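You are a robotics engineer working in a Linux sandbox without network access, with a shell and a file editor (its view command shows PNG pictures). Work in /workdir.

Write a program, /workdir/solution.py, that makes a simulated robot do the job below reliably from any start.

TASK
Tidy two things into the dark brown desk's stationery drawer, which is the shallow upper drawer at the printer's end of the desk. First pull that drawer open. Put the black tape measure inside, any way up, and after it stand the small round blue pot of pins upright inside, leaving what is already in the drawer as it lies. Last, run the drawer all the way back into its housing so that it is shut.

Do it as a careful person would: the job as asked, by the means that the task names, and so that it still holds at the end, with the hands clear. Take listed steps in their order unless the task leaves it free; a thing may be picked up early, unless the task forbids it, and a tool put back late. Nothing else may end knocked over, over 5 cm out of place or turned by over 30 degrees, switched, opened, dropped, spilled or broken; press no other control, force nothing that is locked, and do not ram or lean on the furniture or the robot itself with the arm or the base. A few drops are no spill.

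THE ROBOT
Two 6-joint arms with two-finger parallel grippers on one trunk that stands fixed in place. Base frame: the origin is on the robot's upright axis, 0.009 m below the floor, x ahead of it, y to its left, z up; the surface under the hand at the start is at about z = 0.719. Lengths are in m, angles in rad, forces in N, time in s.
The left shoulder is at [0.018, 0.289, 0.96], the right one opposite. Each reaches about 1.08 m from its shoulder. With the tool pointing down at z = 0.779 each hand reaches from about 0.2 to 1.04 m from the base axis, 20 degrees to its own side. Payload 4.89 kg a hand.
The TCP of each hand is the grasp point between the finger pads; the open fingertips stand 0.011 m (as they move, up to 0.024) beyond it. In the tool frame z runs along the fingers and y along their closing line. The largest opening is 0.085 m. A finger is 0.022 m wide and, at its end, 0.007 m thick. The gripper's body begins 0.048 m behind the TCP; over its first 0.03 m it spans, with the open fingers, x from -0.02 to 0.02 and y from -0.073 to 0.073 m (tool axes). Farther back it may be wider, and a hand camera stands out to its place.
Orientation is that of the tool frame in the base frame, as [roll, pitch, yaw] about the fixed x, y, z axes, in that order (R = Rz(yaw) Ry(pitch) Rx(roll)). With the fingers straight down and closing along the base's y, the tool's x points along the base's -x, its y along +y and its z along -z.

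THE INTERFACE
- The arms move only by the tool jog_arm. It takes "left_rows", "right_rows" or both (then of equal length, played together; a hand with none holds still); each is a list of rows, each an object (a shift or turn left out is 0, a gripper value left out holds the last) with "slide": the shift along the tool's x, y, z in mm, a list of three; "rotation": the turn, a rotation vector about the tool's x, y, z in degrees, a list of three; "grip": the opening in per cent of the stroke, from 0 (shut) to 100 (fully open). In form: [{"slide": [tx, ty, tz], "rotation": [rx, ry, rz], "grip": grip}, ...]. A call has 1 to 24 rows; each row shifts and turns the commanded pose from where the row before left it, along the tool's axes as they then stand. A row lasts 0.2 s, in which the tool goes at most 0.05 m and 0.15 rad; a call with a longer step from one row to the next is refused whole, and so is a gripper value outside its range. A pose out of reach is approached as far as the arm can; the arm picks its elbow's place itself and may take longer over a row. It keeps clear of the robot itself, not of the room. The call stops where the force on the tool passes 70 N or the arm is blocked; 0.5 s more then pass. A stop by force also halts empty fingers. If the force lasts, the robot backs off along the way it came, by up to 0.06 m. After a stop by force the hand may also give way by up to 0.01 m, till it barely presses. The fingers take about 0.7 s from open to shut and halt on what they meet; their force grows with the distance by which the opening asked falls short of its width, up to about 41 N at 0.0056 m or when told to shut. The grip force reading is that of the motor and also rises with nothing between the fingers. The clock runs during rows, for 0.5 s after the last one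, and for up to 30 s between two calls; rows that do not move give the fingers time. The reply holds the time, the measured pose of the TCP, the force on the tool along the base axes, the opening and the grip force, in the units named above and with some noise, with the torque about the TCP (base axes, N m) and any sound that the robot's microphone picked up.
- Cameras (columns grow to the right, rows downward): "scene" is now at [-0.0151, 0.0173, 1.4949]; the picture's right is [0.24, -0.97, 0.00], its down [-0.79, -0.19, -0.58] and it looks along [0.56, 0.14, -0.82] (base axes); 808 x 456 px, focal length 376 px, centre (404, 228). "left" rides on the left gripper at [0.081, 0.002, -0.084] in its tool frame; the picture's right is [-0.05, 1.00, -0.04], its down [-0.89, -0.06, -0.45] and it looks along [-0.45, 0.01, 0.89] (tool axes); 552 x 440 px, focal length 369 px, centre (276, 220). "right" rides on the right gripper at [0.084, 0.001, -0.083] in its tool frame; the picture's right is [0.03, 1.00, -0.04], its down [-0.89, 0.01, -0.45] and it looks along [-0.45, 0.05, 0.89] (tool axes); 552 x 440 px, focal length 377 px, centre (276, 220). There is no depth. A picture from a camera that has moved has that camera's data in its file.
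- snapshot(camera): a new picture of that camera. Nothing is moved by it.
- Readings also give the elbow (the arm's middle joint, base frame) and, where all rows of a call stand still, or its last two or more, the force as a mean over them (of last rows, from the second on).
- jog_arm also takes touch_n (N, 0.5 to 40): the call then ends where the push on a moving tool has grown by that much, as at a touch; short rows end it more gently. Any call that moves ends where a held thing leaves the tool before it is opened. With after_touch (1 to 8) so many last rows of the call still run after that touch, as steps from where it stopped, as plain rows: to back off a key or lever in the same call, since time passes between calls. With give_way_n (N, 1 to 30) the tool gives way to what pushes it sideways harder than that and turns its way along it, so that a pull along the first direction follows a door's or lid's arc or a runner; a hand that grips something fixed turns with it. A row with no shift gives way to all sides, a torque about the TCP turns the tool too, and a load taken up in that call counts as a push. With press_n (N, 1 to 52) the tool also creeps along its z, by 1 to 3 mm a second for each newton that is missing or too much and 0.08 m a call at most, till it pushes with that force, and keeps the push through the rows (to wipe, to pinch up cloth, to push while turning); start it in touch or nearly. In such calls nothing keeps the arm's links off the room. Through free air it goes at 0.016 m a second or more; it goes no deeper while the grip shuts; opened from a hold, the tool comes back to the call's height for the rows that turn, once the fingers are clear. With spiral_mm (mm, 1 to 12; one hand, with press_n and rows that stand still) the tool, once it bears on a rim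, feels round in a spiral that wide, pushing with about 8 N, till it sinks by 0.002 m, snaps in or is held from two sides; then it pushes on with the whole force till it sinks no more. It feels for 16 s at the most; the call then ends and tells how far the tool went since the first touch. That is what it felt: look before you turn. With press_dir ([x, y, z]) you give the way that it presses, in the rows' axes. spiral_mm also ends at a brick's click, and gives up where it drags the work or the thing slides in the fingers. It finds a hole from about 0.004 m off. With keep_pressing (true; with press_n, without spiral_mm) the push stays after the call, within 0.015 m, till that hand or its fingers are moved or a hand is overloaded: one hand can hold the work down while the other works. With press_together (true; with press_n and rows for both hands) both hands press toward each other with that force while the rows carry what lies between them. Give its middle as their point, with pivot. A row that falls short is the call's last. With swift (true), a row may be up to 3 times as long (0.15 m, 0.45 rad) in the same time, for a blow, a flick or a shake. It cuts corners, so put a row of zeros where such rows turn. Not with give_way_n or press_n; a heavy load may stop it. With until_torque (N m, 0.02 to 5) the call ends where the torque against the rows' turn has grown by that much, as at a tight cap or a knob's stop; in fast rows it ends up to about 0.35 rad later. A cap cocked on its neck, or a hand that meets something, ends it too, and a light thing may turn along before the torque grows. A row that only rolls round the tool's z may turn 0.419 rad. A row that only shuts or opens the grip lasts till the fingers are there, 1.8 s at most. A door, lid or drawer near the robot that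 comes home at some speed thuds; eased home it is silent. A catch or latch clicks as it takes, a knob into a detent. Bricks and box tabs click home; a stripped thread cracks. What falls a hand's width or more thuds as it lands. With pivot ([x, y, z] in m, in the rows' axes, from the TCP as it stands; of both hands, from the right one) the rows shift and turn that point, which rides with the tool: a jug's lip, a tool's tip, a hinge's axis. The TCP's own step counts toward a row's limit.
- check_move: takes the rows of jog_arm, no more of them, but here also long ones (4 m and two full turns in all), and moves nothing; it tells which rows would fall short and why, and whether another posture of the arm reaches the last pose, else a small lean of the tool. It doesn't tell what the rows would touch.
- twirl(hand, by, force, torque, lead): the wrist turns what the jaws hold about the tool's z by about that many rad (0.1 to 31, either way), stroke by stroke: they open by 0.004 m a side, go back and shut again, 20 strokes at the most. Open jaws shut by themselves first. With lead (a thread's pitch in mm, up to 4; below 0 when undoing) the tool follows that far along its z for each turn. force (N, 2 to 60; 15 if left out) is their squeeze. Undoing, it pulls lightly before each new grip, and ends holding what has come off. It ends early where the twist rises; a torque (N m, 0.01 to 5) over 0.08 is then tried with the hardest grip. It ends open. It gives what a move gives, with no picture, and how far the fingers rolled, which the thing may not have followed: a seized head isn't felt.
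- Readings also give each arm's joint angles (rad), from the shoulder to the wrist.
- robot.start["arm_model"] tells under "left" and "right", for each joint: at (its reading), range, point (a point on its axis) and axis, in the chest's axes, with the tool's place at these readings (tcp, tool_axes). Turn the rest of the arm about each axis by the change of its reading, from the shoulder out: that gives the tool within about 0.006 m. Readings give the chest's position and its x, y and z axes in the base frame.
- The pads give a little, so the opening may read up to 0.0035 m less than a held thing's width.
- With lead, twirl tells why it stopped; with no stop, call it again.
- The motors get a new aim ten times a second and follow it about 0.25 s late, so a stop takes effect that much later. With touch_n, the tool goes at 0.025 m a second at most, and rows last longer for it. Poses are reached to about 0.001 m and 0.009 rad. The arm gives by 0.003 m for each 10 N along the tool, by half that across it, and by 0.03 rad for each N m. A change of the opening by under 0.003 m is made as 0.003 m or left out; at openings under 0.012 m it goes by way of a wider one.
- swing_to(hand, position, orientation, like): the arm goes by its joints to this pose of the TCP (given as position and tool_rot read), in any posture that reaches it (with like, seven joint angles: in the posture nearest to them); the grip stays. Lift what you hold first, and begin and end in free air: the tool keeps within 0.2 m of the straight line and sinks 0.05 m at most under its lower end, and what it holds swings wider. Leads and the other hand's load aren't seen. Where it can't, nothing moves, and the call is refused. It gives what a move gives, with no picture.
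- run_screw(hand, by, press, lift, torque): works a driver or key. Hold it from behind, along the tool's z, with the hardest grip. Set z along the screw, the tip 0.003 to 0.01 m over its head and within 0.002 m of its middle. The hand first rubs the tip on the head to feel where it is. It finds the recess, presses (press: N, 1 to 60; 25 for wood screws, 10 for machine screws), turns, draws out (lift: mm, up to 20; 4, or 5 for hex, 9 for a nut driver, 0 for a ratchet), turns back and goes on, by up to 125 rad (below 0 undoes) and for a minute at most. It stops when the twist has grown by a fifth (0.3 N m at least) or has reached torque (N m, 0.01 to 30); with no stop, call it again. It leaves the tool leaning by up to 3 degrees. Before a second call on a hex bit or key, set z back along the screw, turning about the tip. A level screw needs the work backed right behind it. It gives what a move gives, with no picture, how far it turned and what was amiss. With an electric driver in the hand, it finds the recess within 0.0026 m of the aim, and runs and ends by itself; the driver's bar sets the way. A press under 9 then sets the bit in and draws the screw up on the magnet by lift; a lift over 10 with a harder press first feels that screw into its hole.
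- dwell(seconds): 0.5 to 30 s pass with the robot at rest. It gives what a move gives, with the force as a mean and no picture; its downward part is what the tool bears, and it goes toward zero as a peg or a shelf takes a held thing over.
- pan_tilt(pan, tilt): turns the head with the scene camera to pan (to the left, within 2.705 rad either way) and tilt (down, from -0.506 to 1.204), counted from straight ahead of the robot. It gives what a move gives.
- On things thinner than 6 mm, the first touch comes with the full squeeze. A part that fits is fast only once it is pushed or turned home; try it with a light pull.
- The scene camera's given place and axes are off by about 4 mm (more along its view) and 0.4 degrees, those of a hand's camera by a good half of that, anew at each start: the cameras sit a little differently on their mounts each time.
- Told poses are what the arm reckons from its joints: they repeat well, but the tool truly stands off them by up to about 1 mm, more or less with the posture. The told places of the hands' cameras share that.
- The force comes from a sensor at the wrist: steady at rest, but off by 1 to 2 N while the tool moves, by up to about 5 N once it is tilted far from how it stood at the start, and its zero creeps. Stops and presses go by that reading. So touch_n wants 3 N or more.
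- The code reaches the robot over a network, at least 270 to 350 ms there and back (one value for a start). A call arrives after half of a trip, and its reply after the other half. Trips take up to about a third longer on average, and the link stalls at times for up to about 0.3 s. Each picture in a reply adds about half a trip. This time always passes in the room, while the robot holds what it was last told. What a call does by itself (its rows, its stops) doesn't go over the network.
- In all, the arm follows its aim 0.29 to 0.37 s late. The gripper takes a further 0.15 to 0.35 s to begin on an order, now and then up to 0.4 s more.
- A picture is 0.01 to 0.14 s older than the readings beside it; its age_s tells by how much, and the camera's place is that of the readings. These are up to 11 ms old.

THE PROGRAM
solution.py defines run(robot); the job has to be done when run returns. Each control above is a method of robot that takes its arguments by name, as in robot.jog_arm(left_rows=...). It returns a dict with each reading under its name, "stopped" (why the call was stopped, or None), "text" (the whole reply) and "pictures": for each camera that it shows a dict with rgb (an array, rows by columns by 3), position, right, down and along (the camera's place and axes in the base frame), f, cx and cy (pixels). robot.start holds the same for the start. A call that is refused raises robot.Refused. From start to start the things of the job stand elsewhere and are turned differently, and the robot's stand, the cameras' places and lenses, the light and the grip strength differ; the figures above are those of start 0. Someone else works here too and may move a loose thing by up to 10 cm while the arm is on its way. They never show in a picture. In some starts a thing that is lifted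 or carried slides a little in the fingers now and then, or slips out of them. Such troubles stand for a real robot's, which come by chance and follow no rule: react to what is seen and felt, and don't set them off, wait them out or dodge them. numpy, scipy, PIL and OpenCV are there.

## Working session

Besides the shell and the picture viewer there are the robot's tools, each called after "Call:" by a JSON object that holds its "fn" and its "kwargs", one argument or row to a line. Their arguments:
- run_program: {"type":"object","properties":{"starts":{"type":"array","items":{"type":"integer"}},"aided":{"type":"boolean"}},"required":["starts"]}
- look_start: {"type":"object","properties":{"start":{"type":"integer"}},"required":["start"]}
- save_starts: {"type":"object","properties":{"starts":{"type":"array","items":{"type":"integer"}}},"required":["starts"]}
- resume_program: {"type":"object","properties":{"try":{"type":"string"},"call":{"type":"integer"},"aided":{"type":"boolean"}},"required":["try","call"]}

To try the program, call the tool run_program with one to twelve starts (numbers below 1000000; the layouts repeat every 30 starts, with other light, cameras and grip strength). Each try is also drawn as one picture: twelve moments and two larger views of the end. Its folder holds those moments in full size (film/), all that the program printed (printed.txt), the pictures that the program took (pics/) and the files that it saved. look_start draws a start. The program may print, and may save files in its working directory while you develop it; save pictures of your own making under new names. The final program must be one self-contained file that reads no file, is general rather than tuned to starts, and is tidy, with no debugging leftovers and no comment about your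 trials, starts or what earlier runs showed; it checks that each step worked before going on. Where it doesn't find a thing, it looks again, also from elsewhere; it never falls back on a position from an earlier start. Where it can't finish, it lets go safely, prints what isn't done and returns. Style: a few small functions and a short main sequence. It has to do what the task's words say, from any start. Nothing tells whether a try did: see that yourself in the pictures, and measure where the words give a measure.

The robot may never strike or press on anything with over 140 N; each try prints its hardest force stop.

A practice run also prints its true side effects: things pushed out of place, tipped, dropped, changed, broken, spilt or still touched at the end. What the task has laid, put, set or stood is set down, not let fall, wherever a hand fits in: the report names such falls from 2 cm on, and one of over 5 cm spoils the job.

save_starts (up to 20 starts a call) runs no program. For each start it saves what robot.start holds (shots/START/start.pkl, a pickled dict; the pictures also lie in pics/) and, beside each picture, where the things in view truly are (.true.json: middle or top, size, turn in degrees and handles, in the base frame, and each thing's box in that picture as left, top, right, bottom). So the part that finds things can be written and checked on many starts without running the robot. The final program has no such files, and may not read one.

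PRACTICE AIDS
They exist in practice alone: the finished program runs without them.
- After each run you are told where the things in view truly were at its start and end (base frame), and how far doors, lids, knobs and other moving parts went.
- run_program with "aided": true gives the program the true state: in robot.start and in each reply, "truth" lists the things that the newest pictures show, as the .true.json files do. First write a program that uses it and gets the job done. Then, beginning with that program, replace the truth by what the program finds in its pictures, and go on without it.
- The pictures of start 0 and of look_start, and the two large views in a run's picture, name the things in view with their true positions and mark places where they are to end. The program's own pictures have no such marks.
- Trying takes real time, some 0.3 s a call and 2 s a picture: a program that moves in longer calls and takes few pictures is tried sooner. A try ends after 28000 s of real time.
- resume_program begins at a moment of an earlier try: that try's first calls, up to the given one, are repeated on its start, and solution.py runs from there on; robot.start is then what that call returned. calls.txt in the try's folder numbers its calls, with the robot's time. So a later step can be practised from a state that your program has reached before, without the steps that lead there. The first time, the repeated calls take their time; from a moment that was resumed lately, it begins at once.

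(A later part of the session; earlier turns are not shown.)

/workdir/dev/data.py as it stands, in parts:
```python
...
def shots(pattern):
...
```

```bash
cd /workdir && ls dev runs && wc -l dev/p1.py dev/p2.py dev/p3.py && cat dev/p1.py
```

```text
dev:
data.py
fake.py
fitdims.py
geo.py
lib.py
maps.pkl
mont.py
motion.py
p1.py
p2.py
p3.py
spy.py
stands.py
t2.py
t_corner.py
t_spot.py
tab.py

runs:
002_start1
004_start0
005_start0
005_start3
006_start0
007_start17
008_start32
008_start35
008_start47
008_start58
009_start33
009_start37
009_start39
009_start40
009_start46
009_start51
009_start53
009_start54
  333 dev/p1.py
  175 dev/p2.py
  251 dev/p3.py
  759 total
"""Tidy the tape measure and the pot of pins into the desk's stationery drawer.

Work is done in the desk's frame, which is found anew by the cameras: its origin is the front corner
of the desk top at the printer's end, x runs into the desk, y along its front and z up.
A pose is (x, y, z, yaw, lean): the fingers close level and lean from straight down toward yaw.
"""
from collections import namedtuple

import cv2
import numpy as np
from scipy import ndimage, optimize
from scipy.spatial import cKDTree
from scipy.spatial.transform import Rotation

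UP = np.array([0.0, 0.0, 1.0])
YAWS = np.arange(24) * np.pi / 12

# The robot's build. Boxes are given by their low and high corners.
STROKE = 0.085
UPPER_ARM, FOREARM, WRIST_SIDE, WRIST_LINK, HAND = 0.425, 0.392, 0.134, 0.1, 0.242
CAMERA, CAMERA_PITCH = np.array([0.083, 0.0, -0.084]), 0.465
TRUNK = [((-0.2, -0.58, 0.0), (0.152, 0.58, 0.8))]

# The furniture's build, in the desk's frame, with the drawer shut.
ROUGH_DESK_HEIGHT = 0.712
HANDLE, BAR_LENGTH = np.array([-0.010, 0.229, -0.110]), 0.07
DRAWER_FLOOR, DRAWER_TRAVEL, SAFE_HEIGHT = -0.179, 0.372, 0.115
DRAWER_FRONT, DRAWER_SIDES = 0.048, (0.056, 0.402)
FURNITURE = [((0.0, 0.0, -0.7), (0.8, 1.62, 0.0)),  # desk
             ((0.44, 0.0, 0.13), (0.8, 1.62, 0.47)),  # hutch and what stands on it
             ((0.44, 0.45, 0.13), (0.8, 1.62, 0.9)),  # lamp and shelves
             ((-0.55, 0.43, -0.7), (0.0, 1.1, 0.0)),  # chair
             ((-0.8, 0.47, -0.7), (-0.45, 1.05, 0.55))]  # chair back

Surface = namedtuple("Surface", "level low high clutter_height")
Thing = namedtuple("Thing", "name colour radius lies")
# A way a thing can lie: its parts by colour, and its grips as (yaw, width, lean that stands it up).
Lie = namedtuple("Lie", "parts grip_height grips")
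Sighting = namedtuple("Sighting", "score lie place surface clutter")
Plan = namedtuple("Plan", "cost arm opening pick place")

DESK = Surface(0.0, np.array([0.005, 0.005]), np.array([0.5, 1.1]), 0.07)


class Failed(Exception):
    """A step could not be done."""


# ---------------------------------------------------------------- geometry

def unit(v):
    return v / np.linalg.norm(v, axis=-1, keepdims=True)


def dot(a, b):
    return np.sum(a * b, axis=-1)


def about_z(angle):
    return Rotation.from_euler("z", angle).as_matrix()


def grid(*axes):
    """All combinations of the given values, one to a row."""
    return np.stack(np.meshgrid(*axes, indexing="ij"), -1).reshape(-1, len(axes)).astype(float)


def shifted(pose, x=0.0, y=0.0, z=0.0):
    return pose + np.array([x, y, z, 0.0, 0.0])


def above(pose):
    """The same poses at the height at which a held thing clears what stands on the desk."""
    return np.where(np.arange(5) == 2, SAFE_HEIGHT, pose)


def climb(score, guess, steps):
    """The best values near a guess, and their score."""
    simplex = np.vstack([guess, guess + np.diag(steps)])
    best = optimize.minimize(lambda v: -score(v), guess, method="Nelder-Mead",
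                             options={"initial_simplex": simplex, "xatol": 2e-4, "fatol": 1e-3})
    return best.x, -best.fun


def tool_axes(pose):
    """The tool's x, y and z axes, as columns, for one pose or many."""
    yaw, lean = pose[..., 3], pose[..., 4:5]
    ahead = np.stack([np.cos(yaw), np.sin(yaw), np.zeros_like(yaw)], -1)
    y, z = np.cross(UP, ahead), np.sin(lean) * ahead - np.cos(lean) * UP
    return np.stack([np.cross(y, z), y, z], -1)


def view(target, distance, yaw, slant):
    """Poses whose camera looks at a target from a distance, slanted from straight down toward yaw."""
    pose = np.zeros(np.shape(slant) + (5,))
    pose[..., 3], pose[..., 4] = yaw, slant
    eye = target - distance * tool_axes(pose)[..., 2]
    pose[..., 4] -= CAMERA_PITCH
    pose[..., :3] = eye - tool_axes(pose) @ CAMERA
    return pose


def gap(points, boxes, clutter=()):
    """Distance of points from the nearest box or clutter, which is (tree of ground points, top)."""
    nearest = np.full(points.shape[:-1], 0.2)
    for low, high in boxes:
        outside = np.maximum(np.maximum(low - points, points - high), 0)
        nearest = np.minimum(nearest, np.linalg.norm(outside, axis=-1))
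    for ground, top in clutter:
        aside = ground.query(points[..., :2], distance_upper_bound=0.1)[0]
        nearest = np.minimum(nearest, np.hypot(aside, np.maximum(points[..., 2] - top, 0)))
    return nearest


class Frame:
    """The working frame, as it stands in the robot's base frame."""

    def __init__(self):
        self.origin, self.axes = ROUGH_DESK_HEIGHT * UP, np.eye(3)

    def move(self, origin, yaw=0.0):
        self.origin, self.axes = self.to_base(origin), self.axes @ about_z(yaw)

    def to_base(self, points):
        return self.origin + points @ self.axes.T

    def from_base(self, points):
        return (points - self.origin) @ self.axes


# ---------------------------------------------------------------- the robot

class Picture:
    """A picture, colour-balanced on the robot's own grey parts, which it knows as hiding the view."""

    def __init__(self, data, arms):
        self.frame, self.place = arms[0].frame, np.array(data["position"])
        self.axes = np.array([data["right"], data["down"], data["along"]])
        self.focal, self.centre = data["f"], np.array([data["cx"], data["cy"]]) - 0.5
        colour = np.log(cv2.GaussianBlur(data["rgb"].astype(np.float32), (0, 0), 0.8) + 6)
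        hidden, grey = np.zeros((2,) + colour.shape[:2], np.uint8)
        for arm in arms:
            middles, radii = arm.balls(arm.pose[None], arm.reading("gripper_width"))
            depths = (self.frame.to_base(middles[0]) - self.place) @ self.axes[2]
            for pixel, radius, depth in zip(self.project(middles[0]).astype(int), radii, depths):
                if depth > 0.05 + radius:
                    cv2.circle(hidden, pixel, int(self.focal * (1.25 * radius + 0.004) / depth), 1, -1)
                    cv2.circle(grey, pixel, 4, 1, -1)
        self.light = colour.mean(-1)
        self.tint = colour - self.light[..., None]
        self.tint -= np.median(self.tint[grey > 0], 0) if grey.any() else 0
        self.warmth = np.where(hidden, np.nan, self.tint[..., 0] - self.tint[..., 2])
        self.wood = np.nan_to_num(np.clip((self.warmth - 0.32) / 0.15, -1, 1))

    @property
    def eye(self):
        return self.frame.from_base(self.place)

    def project(self, points):
        seen = (self.frame.to_base(points) - self.place) @ self.axes.T
        return self.centre + self.focal * seen[..., :2] / np.maximum(seen[..., 2:], 1e-3)

    def sample(self, layer, points, outside=0.0):
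        pixels = np.moveaxis(self.project(points)[..., ::-1], -1, 0)
        return ndimage.map_coordinates(layer, pixels, order=1, cval=outside)

    def on_level(self, pixels, height):
        ray = ((pixels - self.centre) / self.focal @ self.axes[:2] + self.axes[2]) @ self.frame.axes
        return self.eye + ray * (height - self.eye[2]) / np.minimum(ray[..., 2:], -1e-3)


class Arm:
    """One arm, read and moved in the working frame."""

    def __init__(self, robot, name, frame):
        self.robot, self.name, self.frame, self.state = robot, name, frame, dict(robot.start)
        self.parked = False

    def reading(self, what):
        return self.state[f"{self.name}_{what}"]

    @property
    def shoulder(self):
        on_chest = self.robot.start["arm_model"][self.name]["point"][0]
        return self.frame.from_base(np.add(on_chest, self.state["chest position"]))

    @property
    def rotation(self):
        return self.frame.axes.T @ Rotation.from_euler("xyz", self.reading("tool_rot")).as_matrix()

    @property
    def pose(self):
        x, y, z = self.rotation.T
        place = self.frame.from_base(self.reading("position"))
        return self.unwound(np.r_[place, np.arctan2(-y[0], y[1]), np.arctan2(-x[2], -z[2])])

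    @property
    def force(self):
        return self.reading("contact_force") @ self.frame.axes

    def posture(self, pose):
        """The arm's bends from shoulder to wrist, the reach to spare, and its first and last turns."""
        axes = tool_axes(pose)
        x, z = axes[..., 0], axes[..., 2]
        offset = WRIST_SIDE if self.name == "right" else -WRIST_SIDE
        wrist = pose[..., :3] - HAND * z - self.shoulder
        radius = np.maximum(np.hypot(wrist[..., 0], wrist[..., 1]), WRIST_SIDE)
        swing = np.arctan2(wrist[..., 1], wrist[..., 0]) - np.arcsin(offset / radius)
        side = np.stack([-np.sin(swing), np.cos(swing), np.zeros_like(swing)], -1)
        link = unit(np.cross(z, side))
        end = wrist - WRIST_LINK * link - offset * side
        span = np.linalg.norm(end, axis=-1, keepdims=True)
        along = np.minimum((span**2 + UPPER_ARM**2 - FOREARM**2) / (2 * span), UPPER_ARM)
        elbow = along * unit(end) + np.sqrt(UPPER_ARM**2 - along**2) * np.cross(unit(end), side)
        bends = [offset * side, elbow + offset * side, elbow, end - 0.1 * offset * side, end + offset * side, wrist]
        spare = np.minimum(UPPER_ARM + FOREARM - span[..., 0], radius - 0.25)
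        roll = np.arctan2(dot(np.cross(link, -x), z), dot(link, -x))
        return self.shoulder + np.stack(bends, -2), spare, swing, roll

    def unwound(self, pose):
        """The same poses, their yaw counted so that the last joint stays in range between them."""
        _, _, swing, roll = self.posture(pose)
        pose = np.array(pose, float)
        pose[..., 3] += 2 * np.pi * np.round((swing - roll - pose[..., 3]) / (2 * np.pi))
        return pose

    def balls(self, poses, opening):
        """Middles and radii of balls that cover the fingers, the hand, its camera and the links."""
        half = opening / 2
        finger = [(half + 0.002, 0.006, 0.011), (half + 0.008, -0.018, 0.013),
                  (half + 0.018, -0.042, 0.017), (0.052, -0.078, 0.02)]
        balls = np.array([(0, s * y, z, r) for y, z, r in finger for s in (1, -1)]
                         + [(0, 0, z, 0.041) for z in (-0.11, -0.15, -0.2)]
                         + [(*CAMERA, 0.028), (0.065, 0, -0.115, 0.03)])
        hand = poses[:, None, :3] + np.einsum("nij,kj->nki", tool_axes(poses), balls[:, :3])
        bends = self.posture(poses)[0]
        counts, radii = (7, 2, 7, 3, 2), (0.06, 0.06, 0.045, 0.045, 0.045)
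        links = [bends[:, i] + share * (bends[:, i + 1] - bends[:, i])
                 for i, count in enumerate(counts) for share in np.arange(1, count + 1) / count]
        return np.concatenate([hand, np.stack(links, 1)], 1), np.r_[balls[:, 3], np.repeat(radii, counts)]

    def room(self, poses, boxes, clutter=(), opening=STROKE):
        """How much room the arm has at each pose; below zero where it collides or cannot reach."""
        middles, radii = self.balls(poses, opening)
        _, spare, _, roll = self.posture(poses)
        nearest = np.minimum(gap(middles, boxes, clutter), gap(self.frame.to_base(middles), TRUNK))
        return np.where(np.abs(roll) < 2.98, np.minimum((nearest - radii).min(1), spare - 0.002), -1.0)

    def room_on_way(self, start, goals, boxes):
        """The least room on the straight ways from one pose to each of many."""
        change = self.unwound(goals) - self.unwound(start)
        return np.min([self.room(start + share * change, boxes) for share in np.linspace(0.125, 1, 8)], 0)

    def jog(self, rows, **options):
        """Play rows; returns why they stopped, or None."""
        for first in range(0, len(rows), 24):
            self.state.update(self.robot.jog_arm(**{f"{self.name}_rows": rows[first:first + 24]}, **options))
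            if self.state["stopped"]:
                break
        return self.state["stopped"]

    def move(self, goal, speed=0.2, **options):
        """Go straight to a pose, easing in and out; returns why it stopped, or None."""
        start = self.pose
        change = self.unwound(goal) - start
        steps = max(np.linalg.norm(change[:3]) / (0.2 * speed), np.linalg.norm(change[3:]) / 0.12)
        share = np.linspace(0, 1, int(1.5 * steps) + 2)[:, None]
        path = start + change * share**2 * (3 - 2 * share)
        turns = [self.rotation, *tool_axes(path[1:])]
        return self.jog([{"slide": (1000 * shift[:3] @ before).tolist(),
                          "rotation": Rotation.from_matrix(before.T @ after).as_rotvec(degrees=True).tolist()}
                         for shift, before, after in zip(np.diff(path, axis=0), turns, turns[1:])], **options)

    def grip(self, width):
        """Drive the fingers to a width; returns the width at which they stand."""
        self.jog([{"grip": float(np.clip(100 * width / STROKE, 0, 100))}])
        return self.reading("gripper_width")

    def look(self):
        return Picture(self.robot.snapshot(camera=self.name)["pictures"][self.name], [self])

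    def park(self):
        """Draw the hand up and in toward its shoulder, clear of the desk and of the other arm."""
        if self.parked:
            return
        self.rise()
        outward = unit((self.frame.from_base(self.robot.start[f"{self.name}_position"]) - self.shoulder) * [1, 1, 0])
        if self.move(np.r_[self.shoulder + 0.38 * outward + 0.47 * UP, np.arctan2(outward[1], outward[0]), 0]):
            raise Failed(f"the {self.name} arm is blocked")
        self.parked = True

    def rise(self):
        if self.pose[2] < SAFE_HEIGHT - 0.01:
            self.move(above(self.pose))


class Body:
    """Both arms, of which one works at a time."""

    def __init__(self, robot):
        self.robot, self.frame = robot, Frame()
        self.arms = [Arm(robot, name, self.frame) for name in ("right", "left")]

    def use(self, arm):
        for other in self.arms:
            if other is not arm:
                other.park()
        arm.parked = False
        return arm

    def park(self):
        for arm in self.arms:
            arm.park()

    def look_round(self, pan):
        self.robot.pan_tilt(pan=pan, tilt=0.85)
        return Picture(self.robot.snapshot(camera="scene")["pictures"]["scene"], self.arms)

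    def look_down_at(self, target, distance):
        """Take a picture of a place from as nearly above it as either hand has room for."""
        slant, yaw = grid(np.arange(-1.0, 1.01, 0.1), YAWS).T
        choices = []
        for arm in self.arms:
            arm.rise()
            poses = arm.unwound(view(np.array(target), distance, yaw, slant))
            room = np.minimum(arm.room_on_way(arm.pose, poses, FURNITURE) - 0.02, poses[:, 2] - SAFE_HEIGHT)
            cost = np.abs(slant) + 0.08 * np.abs(poses[:, 3] - arm.pose[3]) + 0.3 * arm.parked - 100 * room.clip(max=0)
            choices.append((cost.min(), arm, poses[np.argmin(cost)]))
        _, arm, pose = min(choices, key=lambda choice: choice[0])
        self.use(arm).move(pose)
        return arm.look()
```

```bash
cd /workdir && cat dev/p2.py
```

```text
# ---------------------------------------------------------------- finding the desk

def rough_corner(pictures, radius, turn):
    """Match the desk's plan to the wood in view, within a radius and turn of the working frame."""
    cell, size = 0.02, 171
    span = cell * (np.arange(size) - size // 2)
    levels = []
    for height in (0.0, -0.4):
        seen = np.ma.masked_invalid([p.sample(p.warmth, grid(span, span, [height]), np.nan) for p in pictures])
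        levels.append(np.clip((seen.mean(0).filled(np.nan).reshape(size, size) - 0.6) / 0.2, -1, 1))
    top, solid = np.nan_to_num(levels[0]), np.nan_to_num(np.fmin(*levels))
    x, y = np.meshgrid(cell * np.arange(-7.5, 22), cell * np.arange(-7.5, 65), indexing="ij")
    on_desk = (x > 0) & (y > 0)
    plans = 0.6 * on_desk, -1.0 * ~on_desk * (y < 0.9)
    near = np.linalg.norm(grid(span, span), axis=1).reshape(size, size) < radius
    matches = []
    for degrees in np.arange(-turn, turn, 3.0):
        warp = cv2.getRotationMatrix2D((size // 2, size // 2), -degrees, 1)
        match = near * sum(cv2.filter2D(cv2.warpAffine(level, warp, (size, size)), -1, plan, anchor=(8, 8))
                           for level, plan in zip((top, solid), plans))
        best, yaw = np.array(np.unravel_index(np.argmax(match), match.shape)), np.radians(degrees)
        matches.append((match.max(), *about_z(yaw)[:2, :2] @ (span[best] - cell / 2), yaw))
    return np.array(max(matches)[1:])


def exact_corner(picture):
    """Fit the two edges of the desk top, seen from above; returns (x, y, yaw) and a score up to 1."""
    front, end = np.linspace(0.01, 0.36, 50), np.linspace(0.01, 0.26, 36)

    def contrast(corner, margin):
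        sides = [np.vstack([grid([offset], front, [0]), grid(end, [offset], [0])])
                 for offset in margin * np.array([0.3, 0.6, 1, -0.3, -0.6, -1])]
        wood = picture.sample(picture.wood, sides @ about_z(corner[2]).T + [*corner[:2], 0])
        return (wood[:3].mean() - wood[3:].mean()) / 2

    def settle(corner):
        for margin in (0.12, 0.04, 0.012, 0.004):
            corner, score = climb(lambda c: contrast(c, margin), corner, margin * np.array([0.5, 0.5, 2]))
        return corner, score

    return max(map(settle, (np.zeros(3), rough_corner([picture], 0.3, 36))), key=lambda fit: fit[1])


def find_desk(body):
    """Lay the working frame on the desk's corner."""
    first = body.robot.start["pictures"]
    pictures = [Picture(first["scene"], body.arms)] + [Picture(first[arm.name], [arm]) for arm in body.arms]
    body.park()
    pictures += [arm.look() for arm in body.arms]
    for pan in (0.0, -0.7, 0.7):
        pictures.append(body.look_round(pan))
        x, y, yaw = rough_corner(pictures, 1.0, 180)
        body.frame.move(np.array([x, y, 0]), yaw)
        for _ in range(3):
            pictures.append(body.look_down_at((0.1, 0.14, 0), 0.48))
            (x, y, yaw), score = exact_corner(pictures[-1])
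            if score < 0.3:
                break
            body.frame.move(np.array([x, y, 0]), yaw)
            if score > 0.6 and np.hypot(x, y) < 0.04:
                return
    raise Failed("the desk was not found")


# ---------------------------------------------------------------- the drawer

class Drawer:
    """The open drawer: the arm that works it, that arm's grips on it shut and out, its walls and contents."""

    def __init__(self, arm, shut, out):
        self.arm, self.shut, self.out = arm, shut, out
        front, (right, left) = DRAWER_FRONT + out[0] - shut[0], DRAWER_SIDES
        self.inside = Surface(DRAWER_FLOOR, np.array([front, right]), np.array([0.03, left]), 0.025)
        self.boxes = FURNITURE + [((front - 0.065, right, -0.2), (front, left, -0.06)),
                                  ((front, right - 0.03, -0.2), (0, right, -0.07)),
                                  ((front, left, -0.2), (0, left + 0.03, -0.07))]
        self.contents = []


def fit_bar(pictures, near):
    """Where the pictures show a chrome bar near a place, and a score up to 1. One picture gives no height."""
    bar = grid([0], np.outer([-1, 1], np.linspace(0.014, BAR_LENGTH / 2 - 0.002, 6)).ravel(), [0])
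    ends = grid([0], np.outer([-1, 1], BAR_LENGTH / 2 + np.array([0.002, 0.005])).ravel(), [0])

    def likeness(middles):
        scores = []
        for picture in pictures:
            across = unit(np.cross(near - picture.eye, [0, 1, 0]))
            on = np.vstack([bar + d * across for d in (-0.003, -0.001, 0.001, 0.003)])
            beside = np.vstack([bar + d * across for d in (-0.007, 0.007)] + [ends] * 4)
            wood_on, wood_beside = (picture.sample(picture.wood, middles[..., None, :] + points).mean(-1)
                                    for points in (on, beside))
            scores.append((wood_beside - wood_on) / 2)
        return np.mean(scores, 0)

    free = np.array([1, 1, len(pictures) > 1])
    middles = near + free * grid(np.arange(-0.06, 0.03, 0.003), *[np.arange(-0.024, 0.025, 0.003)] * 2)
    return climb(likeness, middles[np.argmax(likeness(middles))], 0.002 * free)


def find_bar(arm):
    """Sight the upper drawer's handle from above and from the front."""
    for aside in (0.0, -0.2, 0.15):
        pictures = []
        for distance, slant in ((0.36, 0.45), (0.22, 1.2)):
            arm.move(view(HANDLE, distance, aside, slant))
            pictures.append(arm.look())
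        bar, score = fit_bar(pictures, HANDLE)
        if score > 0.5:
            return bar
    raise Failed("the drawer's handle was not found")


def bar_grip(bar):
    return np.r_[bar + [-0.005, 0, 0.005], 0, 0.5]


def holds_bar(arm):
    return abs(arm.reading("gripper_width") - BAR_LENGTH) < 0.005


def take_bar(arm, grip):
    """Come down over the handle and pinch it by its ends, trying beside the aim if a finger lands on it."""
    for x, y in ((0, 0), (-0.003, 0.005), (-0.003, -0.005), (0.005, 0)):
        aim = shifted(grip, x, y)
        arm.move(shifted(aim, x=-0.015, z=0.025))
        if not arm.move(aim, touch_n=5):
            arm.grip(0)
            if holds_bar(arm):
                return
        release_bar(arm)
    raise Failed("the drawer's handle could not be gripped")


def release_bar(arm):
    arm.grip(STROKE)
    arm.move(shifted(arm.pose, x=-0.012, z=0.035))


def open_drawer(body):
    """Pull the drawer out; returns the arm that did it and its grips on the shut and the open drawer."""
    travels = np.linspace(0.03, DRAWER_TRAVEL, 58)
    way = bar_grip(HANDLE) - np.outer(travels, [1, 0, 0, 0, 0])
    reach = {arm: travels[np.minimum.accumulate(arm.room(way, FURNITURE)) > 0.005].max(initial=0)
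             for arm in body.arms}
    arm = body.use(max(body.arms, key=reach.get))
    bar = find_bar(arm)
    body.frame.move((bar - HANDLE) * [0, 1, 1])
    take_bar(arm, bar_grip(np.r_[bar[0], HANDLE[1:]]))
    shut = arm.pose
    arm.move(shifted(shut, x=-reach[arm]), speed=0.1, give_way_n=6)
    out, held = arm.pose, holds_bar(arm)
    release_bar(arm)
    if not held or shut[0] - out[0] < 0.25:
        raise Failed("the drawer did not open")
    return Drawer(arm, shut, out)


def shut_drawer(body, drawer):
    """Push the drawer back by its handle, and ease it home until it bears on its stop."""
    arm = body.use(drawer.arm)
    arm.move(above(drawer.out))
    take_bar(arm, drawer.out)
    arm.move(shifted(drawer.shut, x=-0.012), speed=0.08, give_way_n=6)
    drag = -arm.force[0]
    for _ in range(20):
        if arm.move(shifted(arm.pose, x=0.0025)) or -arm.force[0] > drag + 14:
            break
    home = arm.pose[0] > drawer.shut[0] - 0.004
    release_bar(arm)
    arm.move(shifted(arm.pose, x=-0.05, z=0.03))
    if not home:
        raise Failed("the drawer did not go all the way in")
```

```bash
cd /workdir && cat dev/p3.py
```

```text
# ---------------------------------------------------------------- finding the things

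def rings(*levels):
    """Points round an upright axis, for each (radius, height)."""
    return np.array([(r * np.cos(a), r * np.sin(a), z) for r, z in levels for a in YAWS])


def on_side(points, height):
    """An upright shape laid over with its top toward x and its axis at a height."""
    return points[:, ::-1] + [-0.019, 0, height]


CASE = rings((0.024, -0.001), (0.034, 0.004), (0.034, 0.034), (0.024, 0.039))
STANDING_CASE = np.vstack([on_side(CASE, 0.034)[:, [1, 0, 2]], grid([-0.033, 0.033], [-0.015, 0.015], [0.002])])
JAR, CAP = rings((0.02, 0.0), (0.02, 0.032)), rings((0.0125, 0.037), (0.0125, 0.045))

TAPE = Thing("tape measure", "dark", 0.04, [
    Lie({"dark": STANDING_CASE}, 0.03, [(k * np.pi / 2, 0.072 if k % 2 else 0.036, 0) for k in range(4)]),
    Lie({"dark": CASE}, 0.021, [(yaw, 0.072, 0) for yaw in YAWS])])
POT = Thing("pot of pins", "blue", 0.021, [
    Lie({"blue": JAR, "pale": CAP}, 0.022, [(yaw, 0.04, 0) for yaw in YAWS]),
    Lie({"blue": on_side(JAR, 0.02), "pale": on_side(CAP, 0.02)}, 0.022,
        [(0, 0.04, np.pi / 2), (np.pi, 0.04, -np.pi / 2)])])


def covered(picture, points):
    """The pixels that a convex shape covers."""
    mask = np.zeros(picture.wood.shape, np.uint8)
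    hull = cv2.convexHull(np.int32(16 * picture.project(points).clip(-4000, 4000)))
    return cv2.fillConvexPoly(mask, hull, 1, shift=4) > 0


def surface_pixels(picture, surface):
    """Where each pixel's ray meets a surface's level, and whether that is on the surface."""
    ground = picture.on_level(np.dstack(np.indices(picture.wood.shape)[::-1]), surface.level)[..., :2]
    return ground, np.all((ground > surface.low) & (ground < surface.high), -1)


def colours(picture, on_surface):
    """How well each pixel suits the colours of the things, from -1 to 1."""
    plain = -picture.wood
    blue = np.nan_to_num(np.clip((-picture.warmth - 0.25) / 0.15, 0, 1))
    bright = np.clip((picture.light - np.median(picture.light[on_surface]) - 0.5) / 0.2, 0, 1)
    layers = {"dark": np.minimum(plain, 1 - 2 * blue - 1.3 * bright),
              "blue": np.minimum(plain, 0.3 + 0.7 * blue),
              "pale": np.minimum(plain, 0.6 + 0.4 * bright - 1.6 * blue)}
    return {name: np.where(on_surface | (blue > 0), layer, layer.clip(max=0.3)) for name, layer in layers.items()}


def fit_lie(picture, layers, lie, pixel, level):
    """Fit a thing's outline, lying one way, to the colours round a pixel; returns the gain and (x, y, yaw)."""
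    middle = picture.on_level(pixel, level + lie.grip_height)
    size = 0.09 * picture.focal / np.linalg.norm(middle - picture.eye)
    zoom = 80 / size
    warp = zoom * np.c_[np.eye(2), size - pixel]
    crops = {name: cv2.warpAffine(layers[name], warp, (160, 160)) for name in lie.parts}

    def gain(place):
        parts = np.zeros((160, 160), np.uint8)
        for index, points in enumerate(lie.parts.values(), 1):
            outline = zoom * (picture.project(points @ about_z(place[2]).T + [*place[:2], level]) + size - pixel)
            cv2.fillConvexPoly(parts, cv2.convexHull(np.int32(16 * outline)), index, shift=4)
        return sum(crop[parts == index].sum() for index, crop in enumerate(crops.values(), 1))

    guesses = sorted(grid(middle[:1], middle[1:2], YAWS), key=gain)[-4:]
    place, best = max((climb(gain, guess, [0.006, 0.006, 0.15]) for guess in guesses), key=lambda fit: fit[1])
    return best, place


def spot(picture, thing, surface):
    """The best sighting of a thing on a surface, or None."""
    on_surface = surface_pixels(picture, surface)[1]
    if not on_surface.any():
        return None
    layers = colours(picture, on_surface)
    mask = ndimage.binary_opening((layers[thing.colour] > 0.6) & on_surface)
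    _, _, stats, middles = cv2.connectedComponentsWithStats(np.uint8(ndimage.binary_closing(mask, iterations=5)))
    sightings = []
    for blob in 1 + np.argsort(-stats[1:, 4])[:5]:
        if stats[blob, 4] < 60:
            break
        fits = [fit_lie(picture, layers, lie, middles[blob], surface.level) for lie in thing.lies]
        (_, place), lie = max(zip(fits, thing.lies), key=lambda pair: pair[0][0])
        inside = covered(picture, np.vstack([*lie.parts.values()]) @ about_z(place[2]).T + [*place[:2], surface.level])
        rim = ndimage.binary_dilation(inside, iterations=8) & ~ndimage.binary_dilation(inside, iterations=2)
        filled, own = picture.wood < 0, layers[thing.colour] > 0.6
        score = filled[inside].mean() - own[rim].mean()
        if score > 0.6 and own[inside].mean() > 0.25:
            sightings.append(Sighting(score, lie, place, surface, clutter(picture, surface, inside | rim)))
    return max(sightings, key=lambda seen: seen.score, default=None)


def clutter(picture, surface, apart=None):
    """What else lies on a surface. Glare on the polished desk is told from things by its soft edge."""
    ground, on_surface = surface_pixels(picture, surface)
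    redness = picture.tint[..., 0] - picture.tint[..., 1]
    mask = picture.wood < 0
    if surface is DESK:
        mask &= ndimage.morphological_gradient(picture.wood, 5) > 1.3
    else:
        mask |= redness > np.median(redness[on_surface]) + 0.25
    if apart is not None:
        mask &= ~ndimage.binary_fill_holes(apart)
    blobs = ndimage.label(ndimage.binary_fill_holes(mask & on_surface), np.ones((3, 3)))[0]
    mask = (blobs > 0) & (np.bincount(blobs.ravel())[blobs] > 25)
    return cKDTree(np.unique(np.round(ground[mask] / 0.003), axis=0) * 0.003), surface.level + surface.clutter_height


def search(body, thing, drawer, last=None):
    """Look for a thing: where it last was, then over the desk and in the drawer, twice from different heights."""
    inside = drawer.inside
    views = [(DESK, (0.22, 0.24)), (DESK, (0.22, 0.55)), (inside, (inside.low + inside.high) / 2),
             (DESK, (0.35, 0.15)), (DESK, (0.1, 0.4)), (DESK, (0.3, 0.75))]
    for distance in (0.45, 0.34):
        for surface, place in ([last] if last else []) + views:
            seen = spot(body.look_down_at((*place, surface.level), distance), thing, surface)
            if seen:
                return seen
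    raise Failed(f"the {thing.name} was not found")


# ---------------------------------------------------------------- moving the things

def gripping(points, yaws, lean):
    """Poses that have given points between the pads, just beyond the tool's centre point."""
    poses = np.array([[*point, yaw, lean] for point in points for yaw in yaws])
    poses[:, :3] -= 0.008 * tool_axes(poses)[..., 2]
    return poses


def shortfall(room, wanted=0.012):
    """The cost of having less room than wanted; endless where there is next to none."""
    return np.where(room > 0.002, 300 * np.maximum(wanted - room, 0), np.inf)


def room_to_descend(arm, poses, boxes, piles, opening):
    return np.min([arm.room(poses + share * (above(poses) - poses), boxes, piles, opening)
                   for share in (0, 0.2, 0.5, 1)], 0)


def free_spots(thing, drawer):
    """The places on the drawer's floor with most room round the thing, and that room."""
    inside = drawer.inside
    spots = grid(*map(np.arange, inside.low, inside.high, (0.015, 0.015)), [DRAWER_FLOOR + 0.02])
    room = gap(spots, drawer.boxes, drawer.contents) - thing.radius
    best = np.argsort(-room)[:40]
    return spots[best, :2], room[best]


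def plan(arm, thing, seen, drawer):
    """The best way for an arm to take a thing and stand it in the drawer, or None."""
    spots, margins = free_spots(thing, drawer)
    height, (x, y, yaw) = seen.lie.grip_height, seen.place
    boxes = drawer.boxes + [((-0.4, 0, -0.7), (0, 0.43, DRAWER_FLOOR))]
    plans = []
    for lean in sorted(np.arange(-1.1, 0.81, 0.1), key=abs):
        for width, righting in {grip[1:] for grip in seen.lie.grips}:
            opening, base_cost = min(width + 0.026, STROKE), abs(lean) + 20 * width
            if plans and base_cost > min(p.cost for p in plans):
                continue
            turns = [yaw + grip[0] for grip in seen.lie.grips if grip[1:] == (width, righting)]
            picks = arm.unwound(gripping([(x, y, seen.surface.level + height)], turns, lean))
            pick_cost = shortfall(room_to_descend(arm, picks, boxes, [seen.clutter], opening))
            if np.isinf(pick_cost.min()):
                continue
            pick_cost += base_cost + 0.1 * np.abs(picks[:, 3:] - arm.pose[3:]).sum(1) + 0.5 * arm.parked
            places = arm.unwound(gripping(np.c_[spots, [DRAWER_FLOOR + height] * len(spots)], YAWS, lean + righting))
            place_cost = shortfall(room_to_descend(arm, places, boxes, drawer.contents, opening))
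            place_cost += np.repeat(shortfall(margins, 0.025) / 3, len(YAWS))
            cost = pick_cost[:, None] + place_cost + 0.1 * np.abs(picks[:, None, 3] - places[:, 3])
            for i, j in zip(*np.unravel_index(np.argsort(cost, axis=None)[:60:3], cost.shape)):
                way = carrying_way(picks[i], places[j])
                if cost[i, j] < np.inf and arm.room_on_way(way[:-1], way[1:], FURNITURE).min() > 0:
                    plans.append(Plan(cost[i, j], arm, opening, picks[i], places[j]))
                    break
    return min(plans, key=lambda p: p.cost, default=None)


def carrying_way(pick, place):
    """From above one pose to above another, keeping over the desk or the drawer."""
    middle = (pick + place) / 2
    if pick[0] > 0:
        middle[:2] = max(middle[0], 0.05), place[1]
    return above(np.array([pick, middle, place]))


def set_down(arm, place, opening):
    """Lower a held thing till it touches, and let go; returns whether it was still held."""
    arm.move(shifted(place, z=0.025), speed=0.15)
    if holding(arm):
        arm.move(shifted(place, z=-0.012), speed=0.014, touch_n=4)
    held = holding(arm)
    arm.grip(opening)
    arm.rise()
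    arm.grip(STROKE)
    return held


def holding(arm):
    return arm.reading("gripper_width") > 0.015


def put_away(body, thing, drawer):
    """Move a thing into the drawer, over again if need be, till it is seen to stand there."""
    inside = drawer.inside
    drawer.contents = [clutter(body.look_down_at((*(inside.low + inside.high) / 2, DRAWER_FLOOR), 0.45), inside)]
    seen = search(body, thing, drawer)
    for _ in range(10):
        if seen.surface is not DESK and not seen.lie.grips[0][2]:
            low, high = seen.place[:2] - thing.radius, seen.place[:2] + thing.radius
            drawer.boxes.append(((*low, DRAWER_FLOOR), (*high, DRAWER_FLOOR + 0.07)))
            return
        plans = [p for p in (plan(arm, thing, seen, drawer) for arm in body.arms) if p]
        if not plans:
            raise Failed(f"no hand has room to move the {thing.name}")
        _, arm, opening, pick, place = min(plans, key=lambda p: p.cost)
        body.use(arm).move(above(pick))
        before, seen = seen, spot(arm.look(), thing, seen.surface)
        if not seen:
            seen = search(body, thing, drawer, (before.surface, before.place[:2]))
        elif seen.lie is before.lie and np.linalg.norm((seen.place - before.place)[:2]) < 0.003:
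            pick = shifted(pick, *(seen.place - before.place)[:2])
            last = carry(arm, opening, pick, place)
            seen = search(body, thing, drawer, (DESK if last[0] > 0 else inside, last[:2]))
    raise Failed(f"the {thing.name} could not be put in the drawer")


def carry(arm, opening, pick, place):
    """Take a thing and set it down; returns the pose at which the hand last had it."""
    arm.grip(opening)
    if not arm.move(pick, touch_n=5):
        arm.grip(0)
        for pose in carrying_way(pick, place):
            if not holding(arm) or arm.move(pose, speed=0.15):
                break
        else:
            set_down(arm, place, opening)
    last = arm.pose
    arm.rise()
    arm.grip(STROKE)
    return last


def run(robot):
    body = Body(robot)
    find_desk(body)
    drawer = open_drawer(body)
    put_away(body, TAPE, drawer)
    put_away(body, POT, drawer)
    shut_drawer(body, drawer)
    body.park()
```

```bash
cd /workdir && for f in dev/spy.py dev/data.py dev/t_corner.py dev/t_spot.py dev/tab.py dev/geo.py dev/mont.py; do echo "=== $f"; cat $f; done
```

```text
=== dev/spy.py


class Spy:
    def __init__(s, robot):
        s._r = robot; s.start = robot.start; s.Refused = robot.Refused; s.truth = {}; s.shots = []; s.tag = ''
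        s._take(robot.start)
    def _take(s, rep):
        for t in rep.get('truth') or []: s.truth[t['name']] = t
    def __getattr__(s, n):
        f = getattr(s._r, n)
        def g(**k):
            import sys
            rep = f(**k); s._take(rep)
            fr = sys._getframe(1); names = []
            while fr and fr.f_code.co_name not in ('run', 'main'):
                if fr.f_code.co_name not in ('jog', 'look'): names.append(fr.f_code.co_name)
                fr = fr.f_back
            who = '<'.join(names[:3])
            if n == 'snapshot':
                p = rep['pictures'][k['camera']]
                s.shots.append(dict(tag=s.tag, who=who, position=[float(v) for v in p['position']], truth=dict(s.truth)))
                import json; json.dump(s.shots, open('shots.json', 'w'))
                print('  snap', len(s.shots), who, s.tag)
            elif 'right_position' in rep:
                extra = {a: b for a, b in rep.items() if not a.startswith(('left', 'right', 'chest', 'head', 'text', 'time', 'truth', 'pictures', 'stopped'))}
                h = 'left' if 'left_rows' in k else 'right'
                print(f"  {rep['time_s']} {h[0]} {who} {len(k.get(h+'_rows', []))} p{rep[h+'_position']} F{rep[h+'_contact_force']} w{rep[h+'_gripper_width']} g{rep[h+'_grasp_force']} q6 {rep[h+'_joint angles'][6]} q3 {rep[h+'_joint angles'][3]}", rep['stopped'] or '', extra or '')
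            return rep
        return g
=== dev/data.py
import sys,glob,json,os; sys.path.insert(0,'/workdir/dev')
import numpy as np, cv2, geo
from mont import mont
def desk_frame(D):
    H=np.array(D['handles'][0]); a=np.array(D['centre'])-H; a[2]=0; a/=np.linalg.norm(a); H=H+a*D['now']
    axes=np.array([a,np.cross([0,0,1],a),[0,0,1]]).T
    return H-axes@np.array([-.006,.231,-.11]),axes
def shots(pattern):
    for d in sorted(glob.glob('/workdir/runs/'+pattern)):
        if not os.path.exists(d+'/shots.json'): continue
        S=json.load(open(d+'/shots.json'))
        files=[f for f in sorted(glob.glob(d+'/pics/*.png')) if not os.path.basename(f).startswith('000')]
        pos=[json.load(open(f[:-4]+'.json'))['position'] for f in files]; k=0
        for s in S:
            while k<len(files) and np.linalg.norm(np.subtract(pos[k],s['position']))>.0003: k+=1
            if k>=len(files): break
            s['file']=files[k]; s['run']=os.path.basename(d); k+=1
            yield s
=== dev/t_corner.py
import sys,time; sys.path.insert(0,'dev')
from data import *
exec(open('dev/p1.py').read()+open('dev/p2.py').read())
np.set_printoptions(precision=3,suppress=True,linewidth=200)
class R: pass
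def mk(s):
    r=R(); r.start=geo.start(s); F=Frame(); return r,F,[Arm(r,n,F) for n in('right','left')]
def handpic(file,F):
    """rebuild the arm reading from the camera's place"""
    p=geo.load(file); name='left' if 'left' in file else 'right'
    p0=geo.load(os.path.dirname(file)+f'/000_{name}.png')
    R0=np.diag([-1.,1,-1]); C=lambda q:np.array([q['right'],q['down'],q['along']]).T
    Rt=C(p)@np.linalg.inv(C(p0))@R0
    r,_,_=mk(0); r.start[name+'_position']=p['position']-Rt@CAMERA; r.start[name+'_tool_rot']=Rotation.from_matrix(Rt).as_euler('xyz')
    return Picture(p,[Arm(r,name,F)])
def err(c,F,o,ax):
    e=(F.to_base(np.r_[c[:2],0])-o)@ax; d=ax.T@F.axes@about_z(c[2]); return np.r_[e[:2],np.degrees(np.arctan2(d[1,0],d[0,0]))]
if __name__=='__main__':
    E=[]
    for s in sorted(map(int,os.listdir('shots'))):
        r,F,A=mk(s); P=r.start['pictures']; t=time.time()
        pics=[Picture(P['scene'],A)]+[Picture(P[a.name],[a]) for a in A]
        o,ax=desk_frame(geo.truth(s)['desk right top drawer'])
        e=err(rough_corner(pics),F,o,ax); E.append(e)
        if abs(e[:2]).max()>.04 or abs(e[2])>4: print(s,e,time.time()-t)
    print('rough',np.mean(E,0),np.std(E,0),np.abs(E).max(0))
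    H={}
    for s in shots('00[89]*'):
        o,ax=desk_frame(s['truth']['desk right top drawer']); F=Frame(); F.origin[2]=o[2]
        if s['tag']=='corner1':
            c,sc=exact_corner(handpic(s['file'],F)); print(s['run'],'corner',err(c,F,o,ax)*[1000,1000,1],round(sc,2),end=' ')
        if s['tag']=='handle':
            H.setdefault(s['run'],[]).append(s['file'])
            if len(H[s['run']])==2:
                F.origin,F.axes=o,ax; b,sc=find_bar([handpic(f,F) for f in H[s['run']]]); print('bar',(b-HANDLE)*1000,round(sc,2))
=== dev/t_spot.py
import sys,time; sys.path.insert(0,'dev')
from t_corner import *
exec(open('dev/p3.py').read())
E={}
for s in shots(sys.argv[1]):
    if s['tag'] in('handle','drawer','corner0'): continue
    F=Frame(); F.origin,F.axes=desk_frame(s['truth']['desk right top drawer']); p=handpic(s['file'],F)
    for th in (TAPE,POT):
        t=s['truth'][th.name]; c=F.from_base(t['centre']); uv=p.project(c); ty=np.radians(t['yaw'])-np.arctan2(F.axes[1,0],F.axes[0,0])
        vis=30<uv[0]<522 and 30<uv[1]<410 and np.isfinite(p.warmth[int(uv[1])-20:int(uv[1])+20,int(uv[0])-20:int(uv[0])+20]).all()
        t0=time.time(); r=spot(p,th,DESK); tag=f"{s['file'][14:]} {s['tag']} {th.name[:4]} vis={vis} d={np.linalg.norm(c-p.eye):.2f}"
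        if r is None:
            if vis: print('MISS',tag)
            continue
        e=(r.place[:2]-c[:2])*1000; ey=(np.degrees(r.place[2]-ty)+90)%180-90 if th is TAPE else 0; lie=[l is r.lie for l in th.lies].index(True)
        if np.linalg.norm(e)>8 or abs(ey)>8 or lie: print('BAD',tag,e.round(),round(ey),'lie',lie,round(r.score,2))
        elif vis: E.setdefault(th.name,[]).append([*e,ey,r.score,time.time()-t0])
for k,v in E.items(): print(k,len(v),np.mean(v,0),np.std(v,0),np.min(v,0))
=== dev/tab.py
import pickle,json,numpy as np
def truth(s):
    T={}
    for c in ['scene','right','left']:
        for t in json.load(open(f'shots/{s}/pics/000_{c}.true.json'))['things']:
            T[t['name']]=t
    return T
if __name__=='__main__':
  names=set()
  for s in range(30):
    d=pickle.load(open(f'shots/{s}/start.pkl','rb'));T=truth(s);names|=set(T)
    D=T.get('desk right top drawer')
    if D is None: print(s,'none',list(T)); continue
    h=np.array(D['handles'][0]);a=np.array(D['axis']);a/=np.linalg.norm(a);l=np.cross([0,0,1],-a)
    print(s,'L',d['left_position'],'R',d['right_position'],'head',d['head pan, tilt'],'H',h,round(np.degrees(np.arctan2(-a[1],-a[0])),1),D['now'],T.get('desk right writing slide',{}).get('now'))
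    for n in ['tape measure','pot of pins']:
        t=T.get(n)
        if t: 
            c=np.array(t['centre'])-h
            print('     ',n,t['centre'],t['size'],t['yaw'],t['tilt'],t['foot_top_z'],'in,left',round(-c@a,3),round(c@l,3))
  print(names)
=== dev/geo.py
import sys,pickle,json,numpy as np,cv2
sys.path.insert(0,'/workdir/dev')
from tab import truth
from mont import mont
UP=np.array([0,0,1.])
def frame(s):
    T=truth(s);D=T['desk right top drawer'];H=np.array(D['handles'][0]);a=np.array(D['centre'])-H;a[2]=0;a/=np.linalg.norm(a)
    return H,a,np.cross(UP,a)
def start(s): return pickle.load(open(f'/workdir/shots/{s}/start.pkl','rb'))
def load(f):
    p={k:(np.array(v) if isinstance(v,list) else v) for k,v in json.load(open(f.replace('.png','.json'))).items()}
    p['rgb']=cv2.imread(f)[...,::-1].copy();return p
def proj(p,X):
    d=np.asarray(X)-p['position'];z=d@p['along']
    return np.stack([p['cx']+p['f']*(d@p['right'])/z,p['cy']+p['f']*(d@p['down'])/z],-1)
def ray(p,uv):
    uv=np.asarray(uv,float)
    return p['along']+(uv[...,:1]-p['cx'])/p['f']*p['right']+(uv[...,1:]-p['cy'])/p['f']*p['down']
def warp(p,X):
    uv=proj(p,X).astype(np.float32);return cv2.remap(p['rgb'],uv[...,0],uv[...,1],cv2.INTER_LINEAR)
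def tri(obs):
    A=np.zeros((3,3));b=np.zeros(3)
    for p,uv in obs:
        d=ray(p,uv);d/=np.linalg.norm(d);M=np.eye(3)-np.outer(d,d);A+=M;b+=M@p['position']
    return np.linalg.solve(A,b)
=== dev/mont.py
import sys,cv2,numpy as np
def mont(ims,out,cols=2,scale=1):
    h=max(i.shape[0] for i in ims);w=max(i.shape[1] for i in ims)
    rows=(len(ims)+cols-1)//cols
    M=np.zeros((rows*h,cols*w,3),np.uint8)
    for k,i in enumerate(ims):
        if i.ndim==2:i=cv2.cvtColor(i,cv2.COLOR_GRAY2BGR)
        M[k//cols*h:k//cols*h+i.shape[0],k%cols*w:k%cols*w+i.shape[1]]=i
    if scale!=1:M=cv2.resize(M,None,fx=scale,fy=scale,interpolation=cv2.INTER_AREA if scale<1 else cv2.INTER_CUBIC)
    cv2.imwrite(out,M)
if __name__=='__main__':
    mont([cv2.imread(f) for f in sys.argv[4:]],sys.argv[1],int(sys.argv[2]),float(sys.argv[3]))
```

```bash
cd /workdir && python3 - <<'E'
import sys; sys.path.insert(0,'dev')
from data import *
from collections import Counter
S=list(shots('00[89]*'))
print(Counter((s['run'][:3],s['tag']) for s in S))
for s in S:
    if s['run'] in('009_start37','008_start32'): print(s['file'],s['tag'])
E
nproc
```

```text
Counter({('009', 'round tape measure'): 24, ('008', 'handle'): 16, ('009', 'survey'): 16, ('009', 'handle'): 16, ('008', 'survey'): 8, ('008', 'drawer'): 8, ('009', 'corner0'): 8, ('009', 'corner1'): 8, ('009', 'tape measure'): 8, ('009', 'pot of pins'): 8, ('008', 'corner0'): 4, ('008', 'corner1'): 4, ('008', 'tape measure'): 4, ('008', 'pot of pins'): 4, ('009', 'round pot of pins'): 4})
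/workdir/runs/008_start32/pics/004_right.png corner0
/workdir/runs/008_start32/pics/006_right.png corner1
/workdir/runs/008_start32/pics/009_right.png survey
/workdir/runs/008_start32/pics/012_right.png survey
/workdir/runs/008_start32/pics/014_right.png tape measure
/workdir/runs/008_start32/pics/017_right.png pot of pins
/workdir/runs/008_start32/pics/021_right.png handle
/workdir/runs/008_start32/pics/023_right.png handle
/workdir/runs/008_start32/pics/026_right.png handle
/workdir/runs/008_start32/pics/030_right.png handle
/workdir/runs/008_start32/pics/038_right.png drawer
/workdir/runs/008_start32/pics/041_right.png drawer
/workdir/runs/009_start37/pics/004_right.png corner0
/workdir/runs/009_start37/pics/006_right.png corner1
/workdir/runs/009_start37/pics/009_right.png survey
/workdir/runs/009_start37/pics/012_right.png survey
/workdir/runs/009_start37/pics/014_right.png tape measure
/workdir/runs/009_start37/pics/020_right.png round tape measure
/workdir/runs/009_start37/pics/023_right.png round tape measure
/workdir/runs/009_start37/pics/025_right.png round tape measure
/workdir/runs/009_start37/pics/028_right.png round tape measure
/workdir/runs/009_start37/pics/030_right.png round tape measure
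/workdir/runs/009_start37/pics/033_right.png round tape measure
/workdir/runs/009_start37/pics/035_right.png pot of pins
/workdir/runs/009_start37/pics/038_right.png handle
/workdir/runs/009_start37/pics/040_right.png handle
2
```

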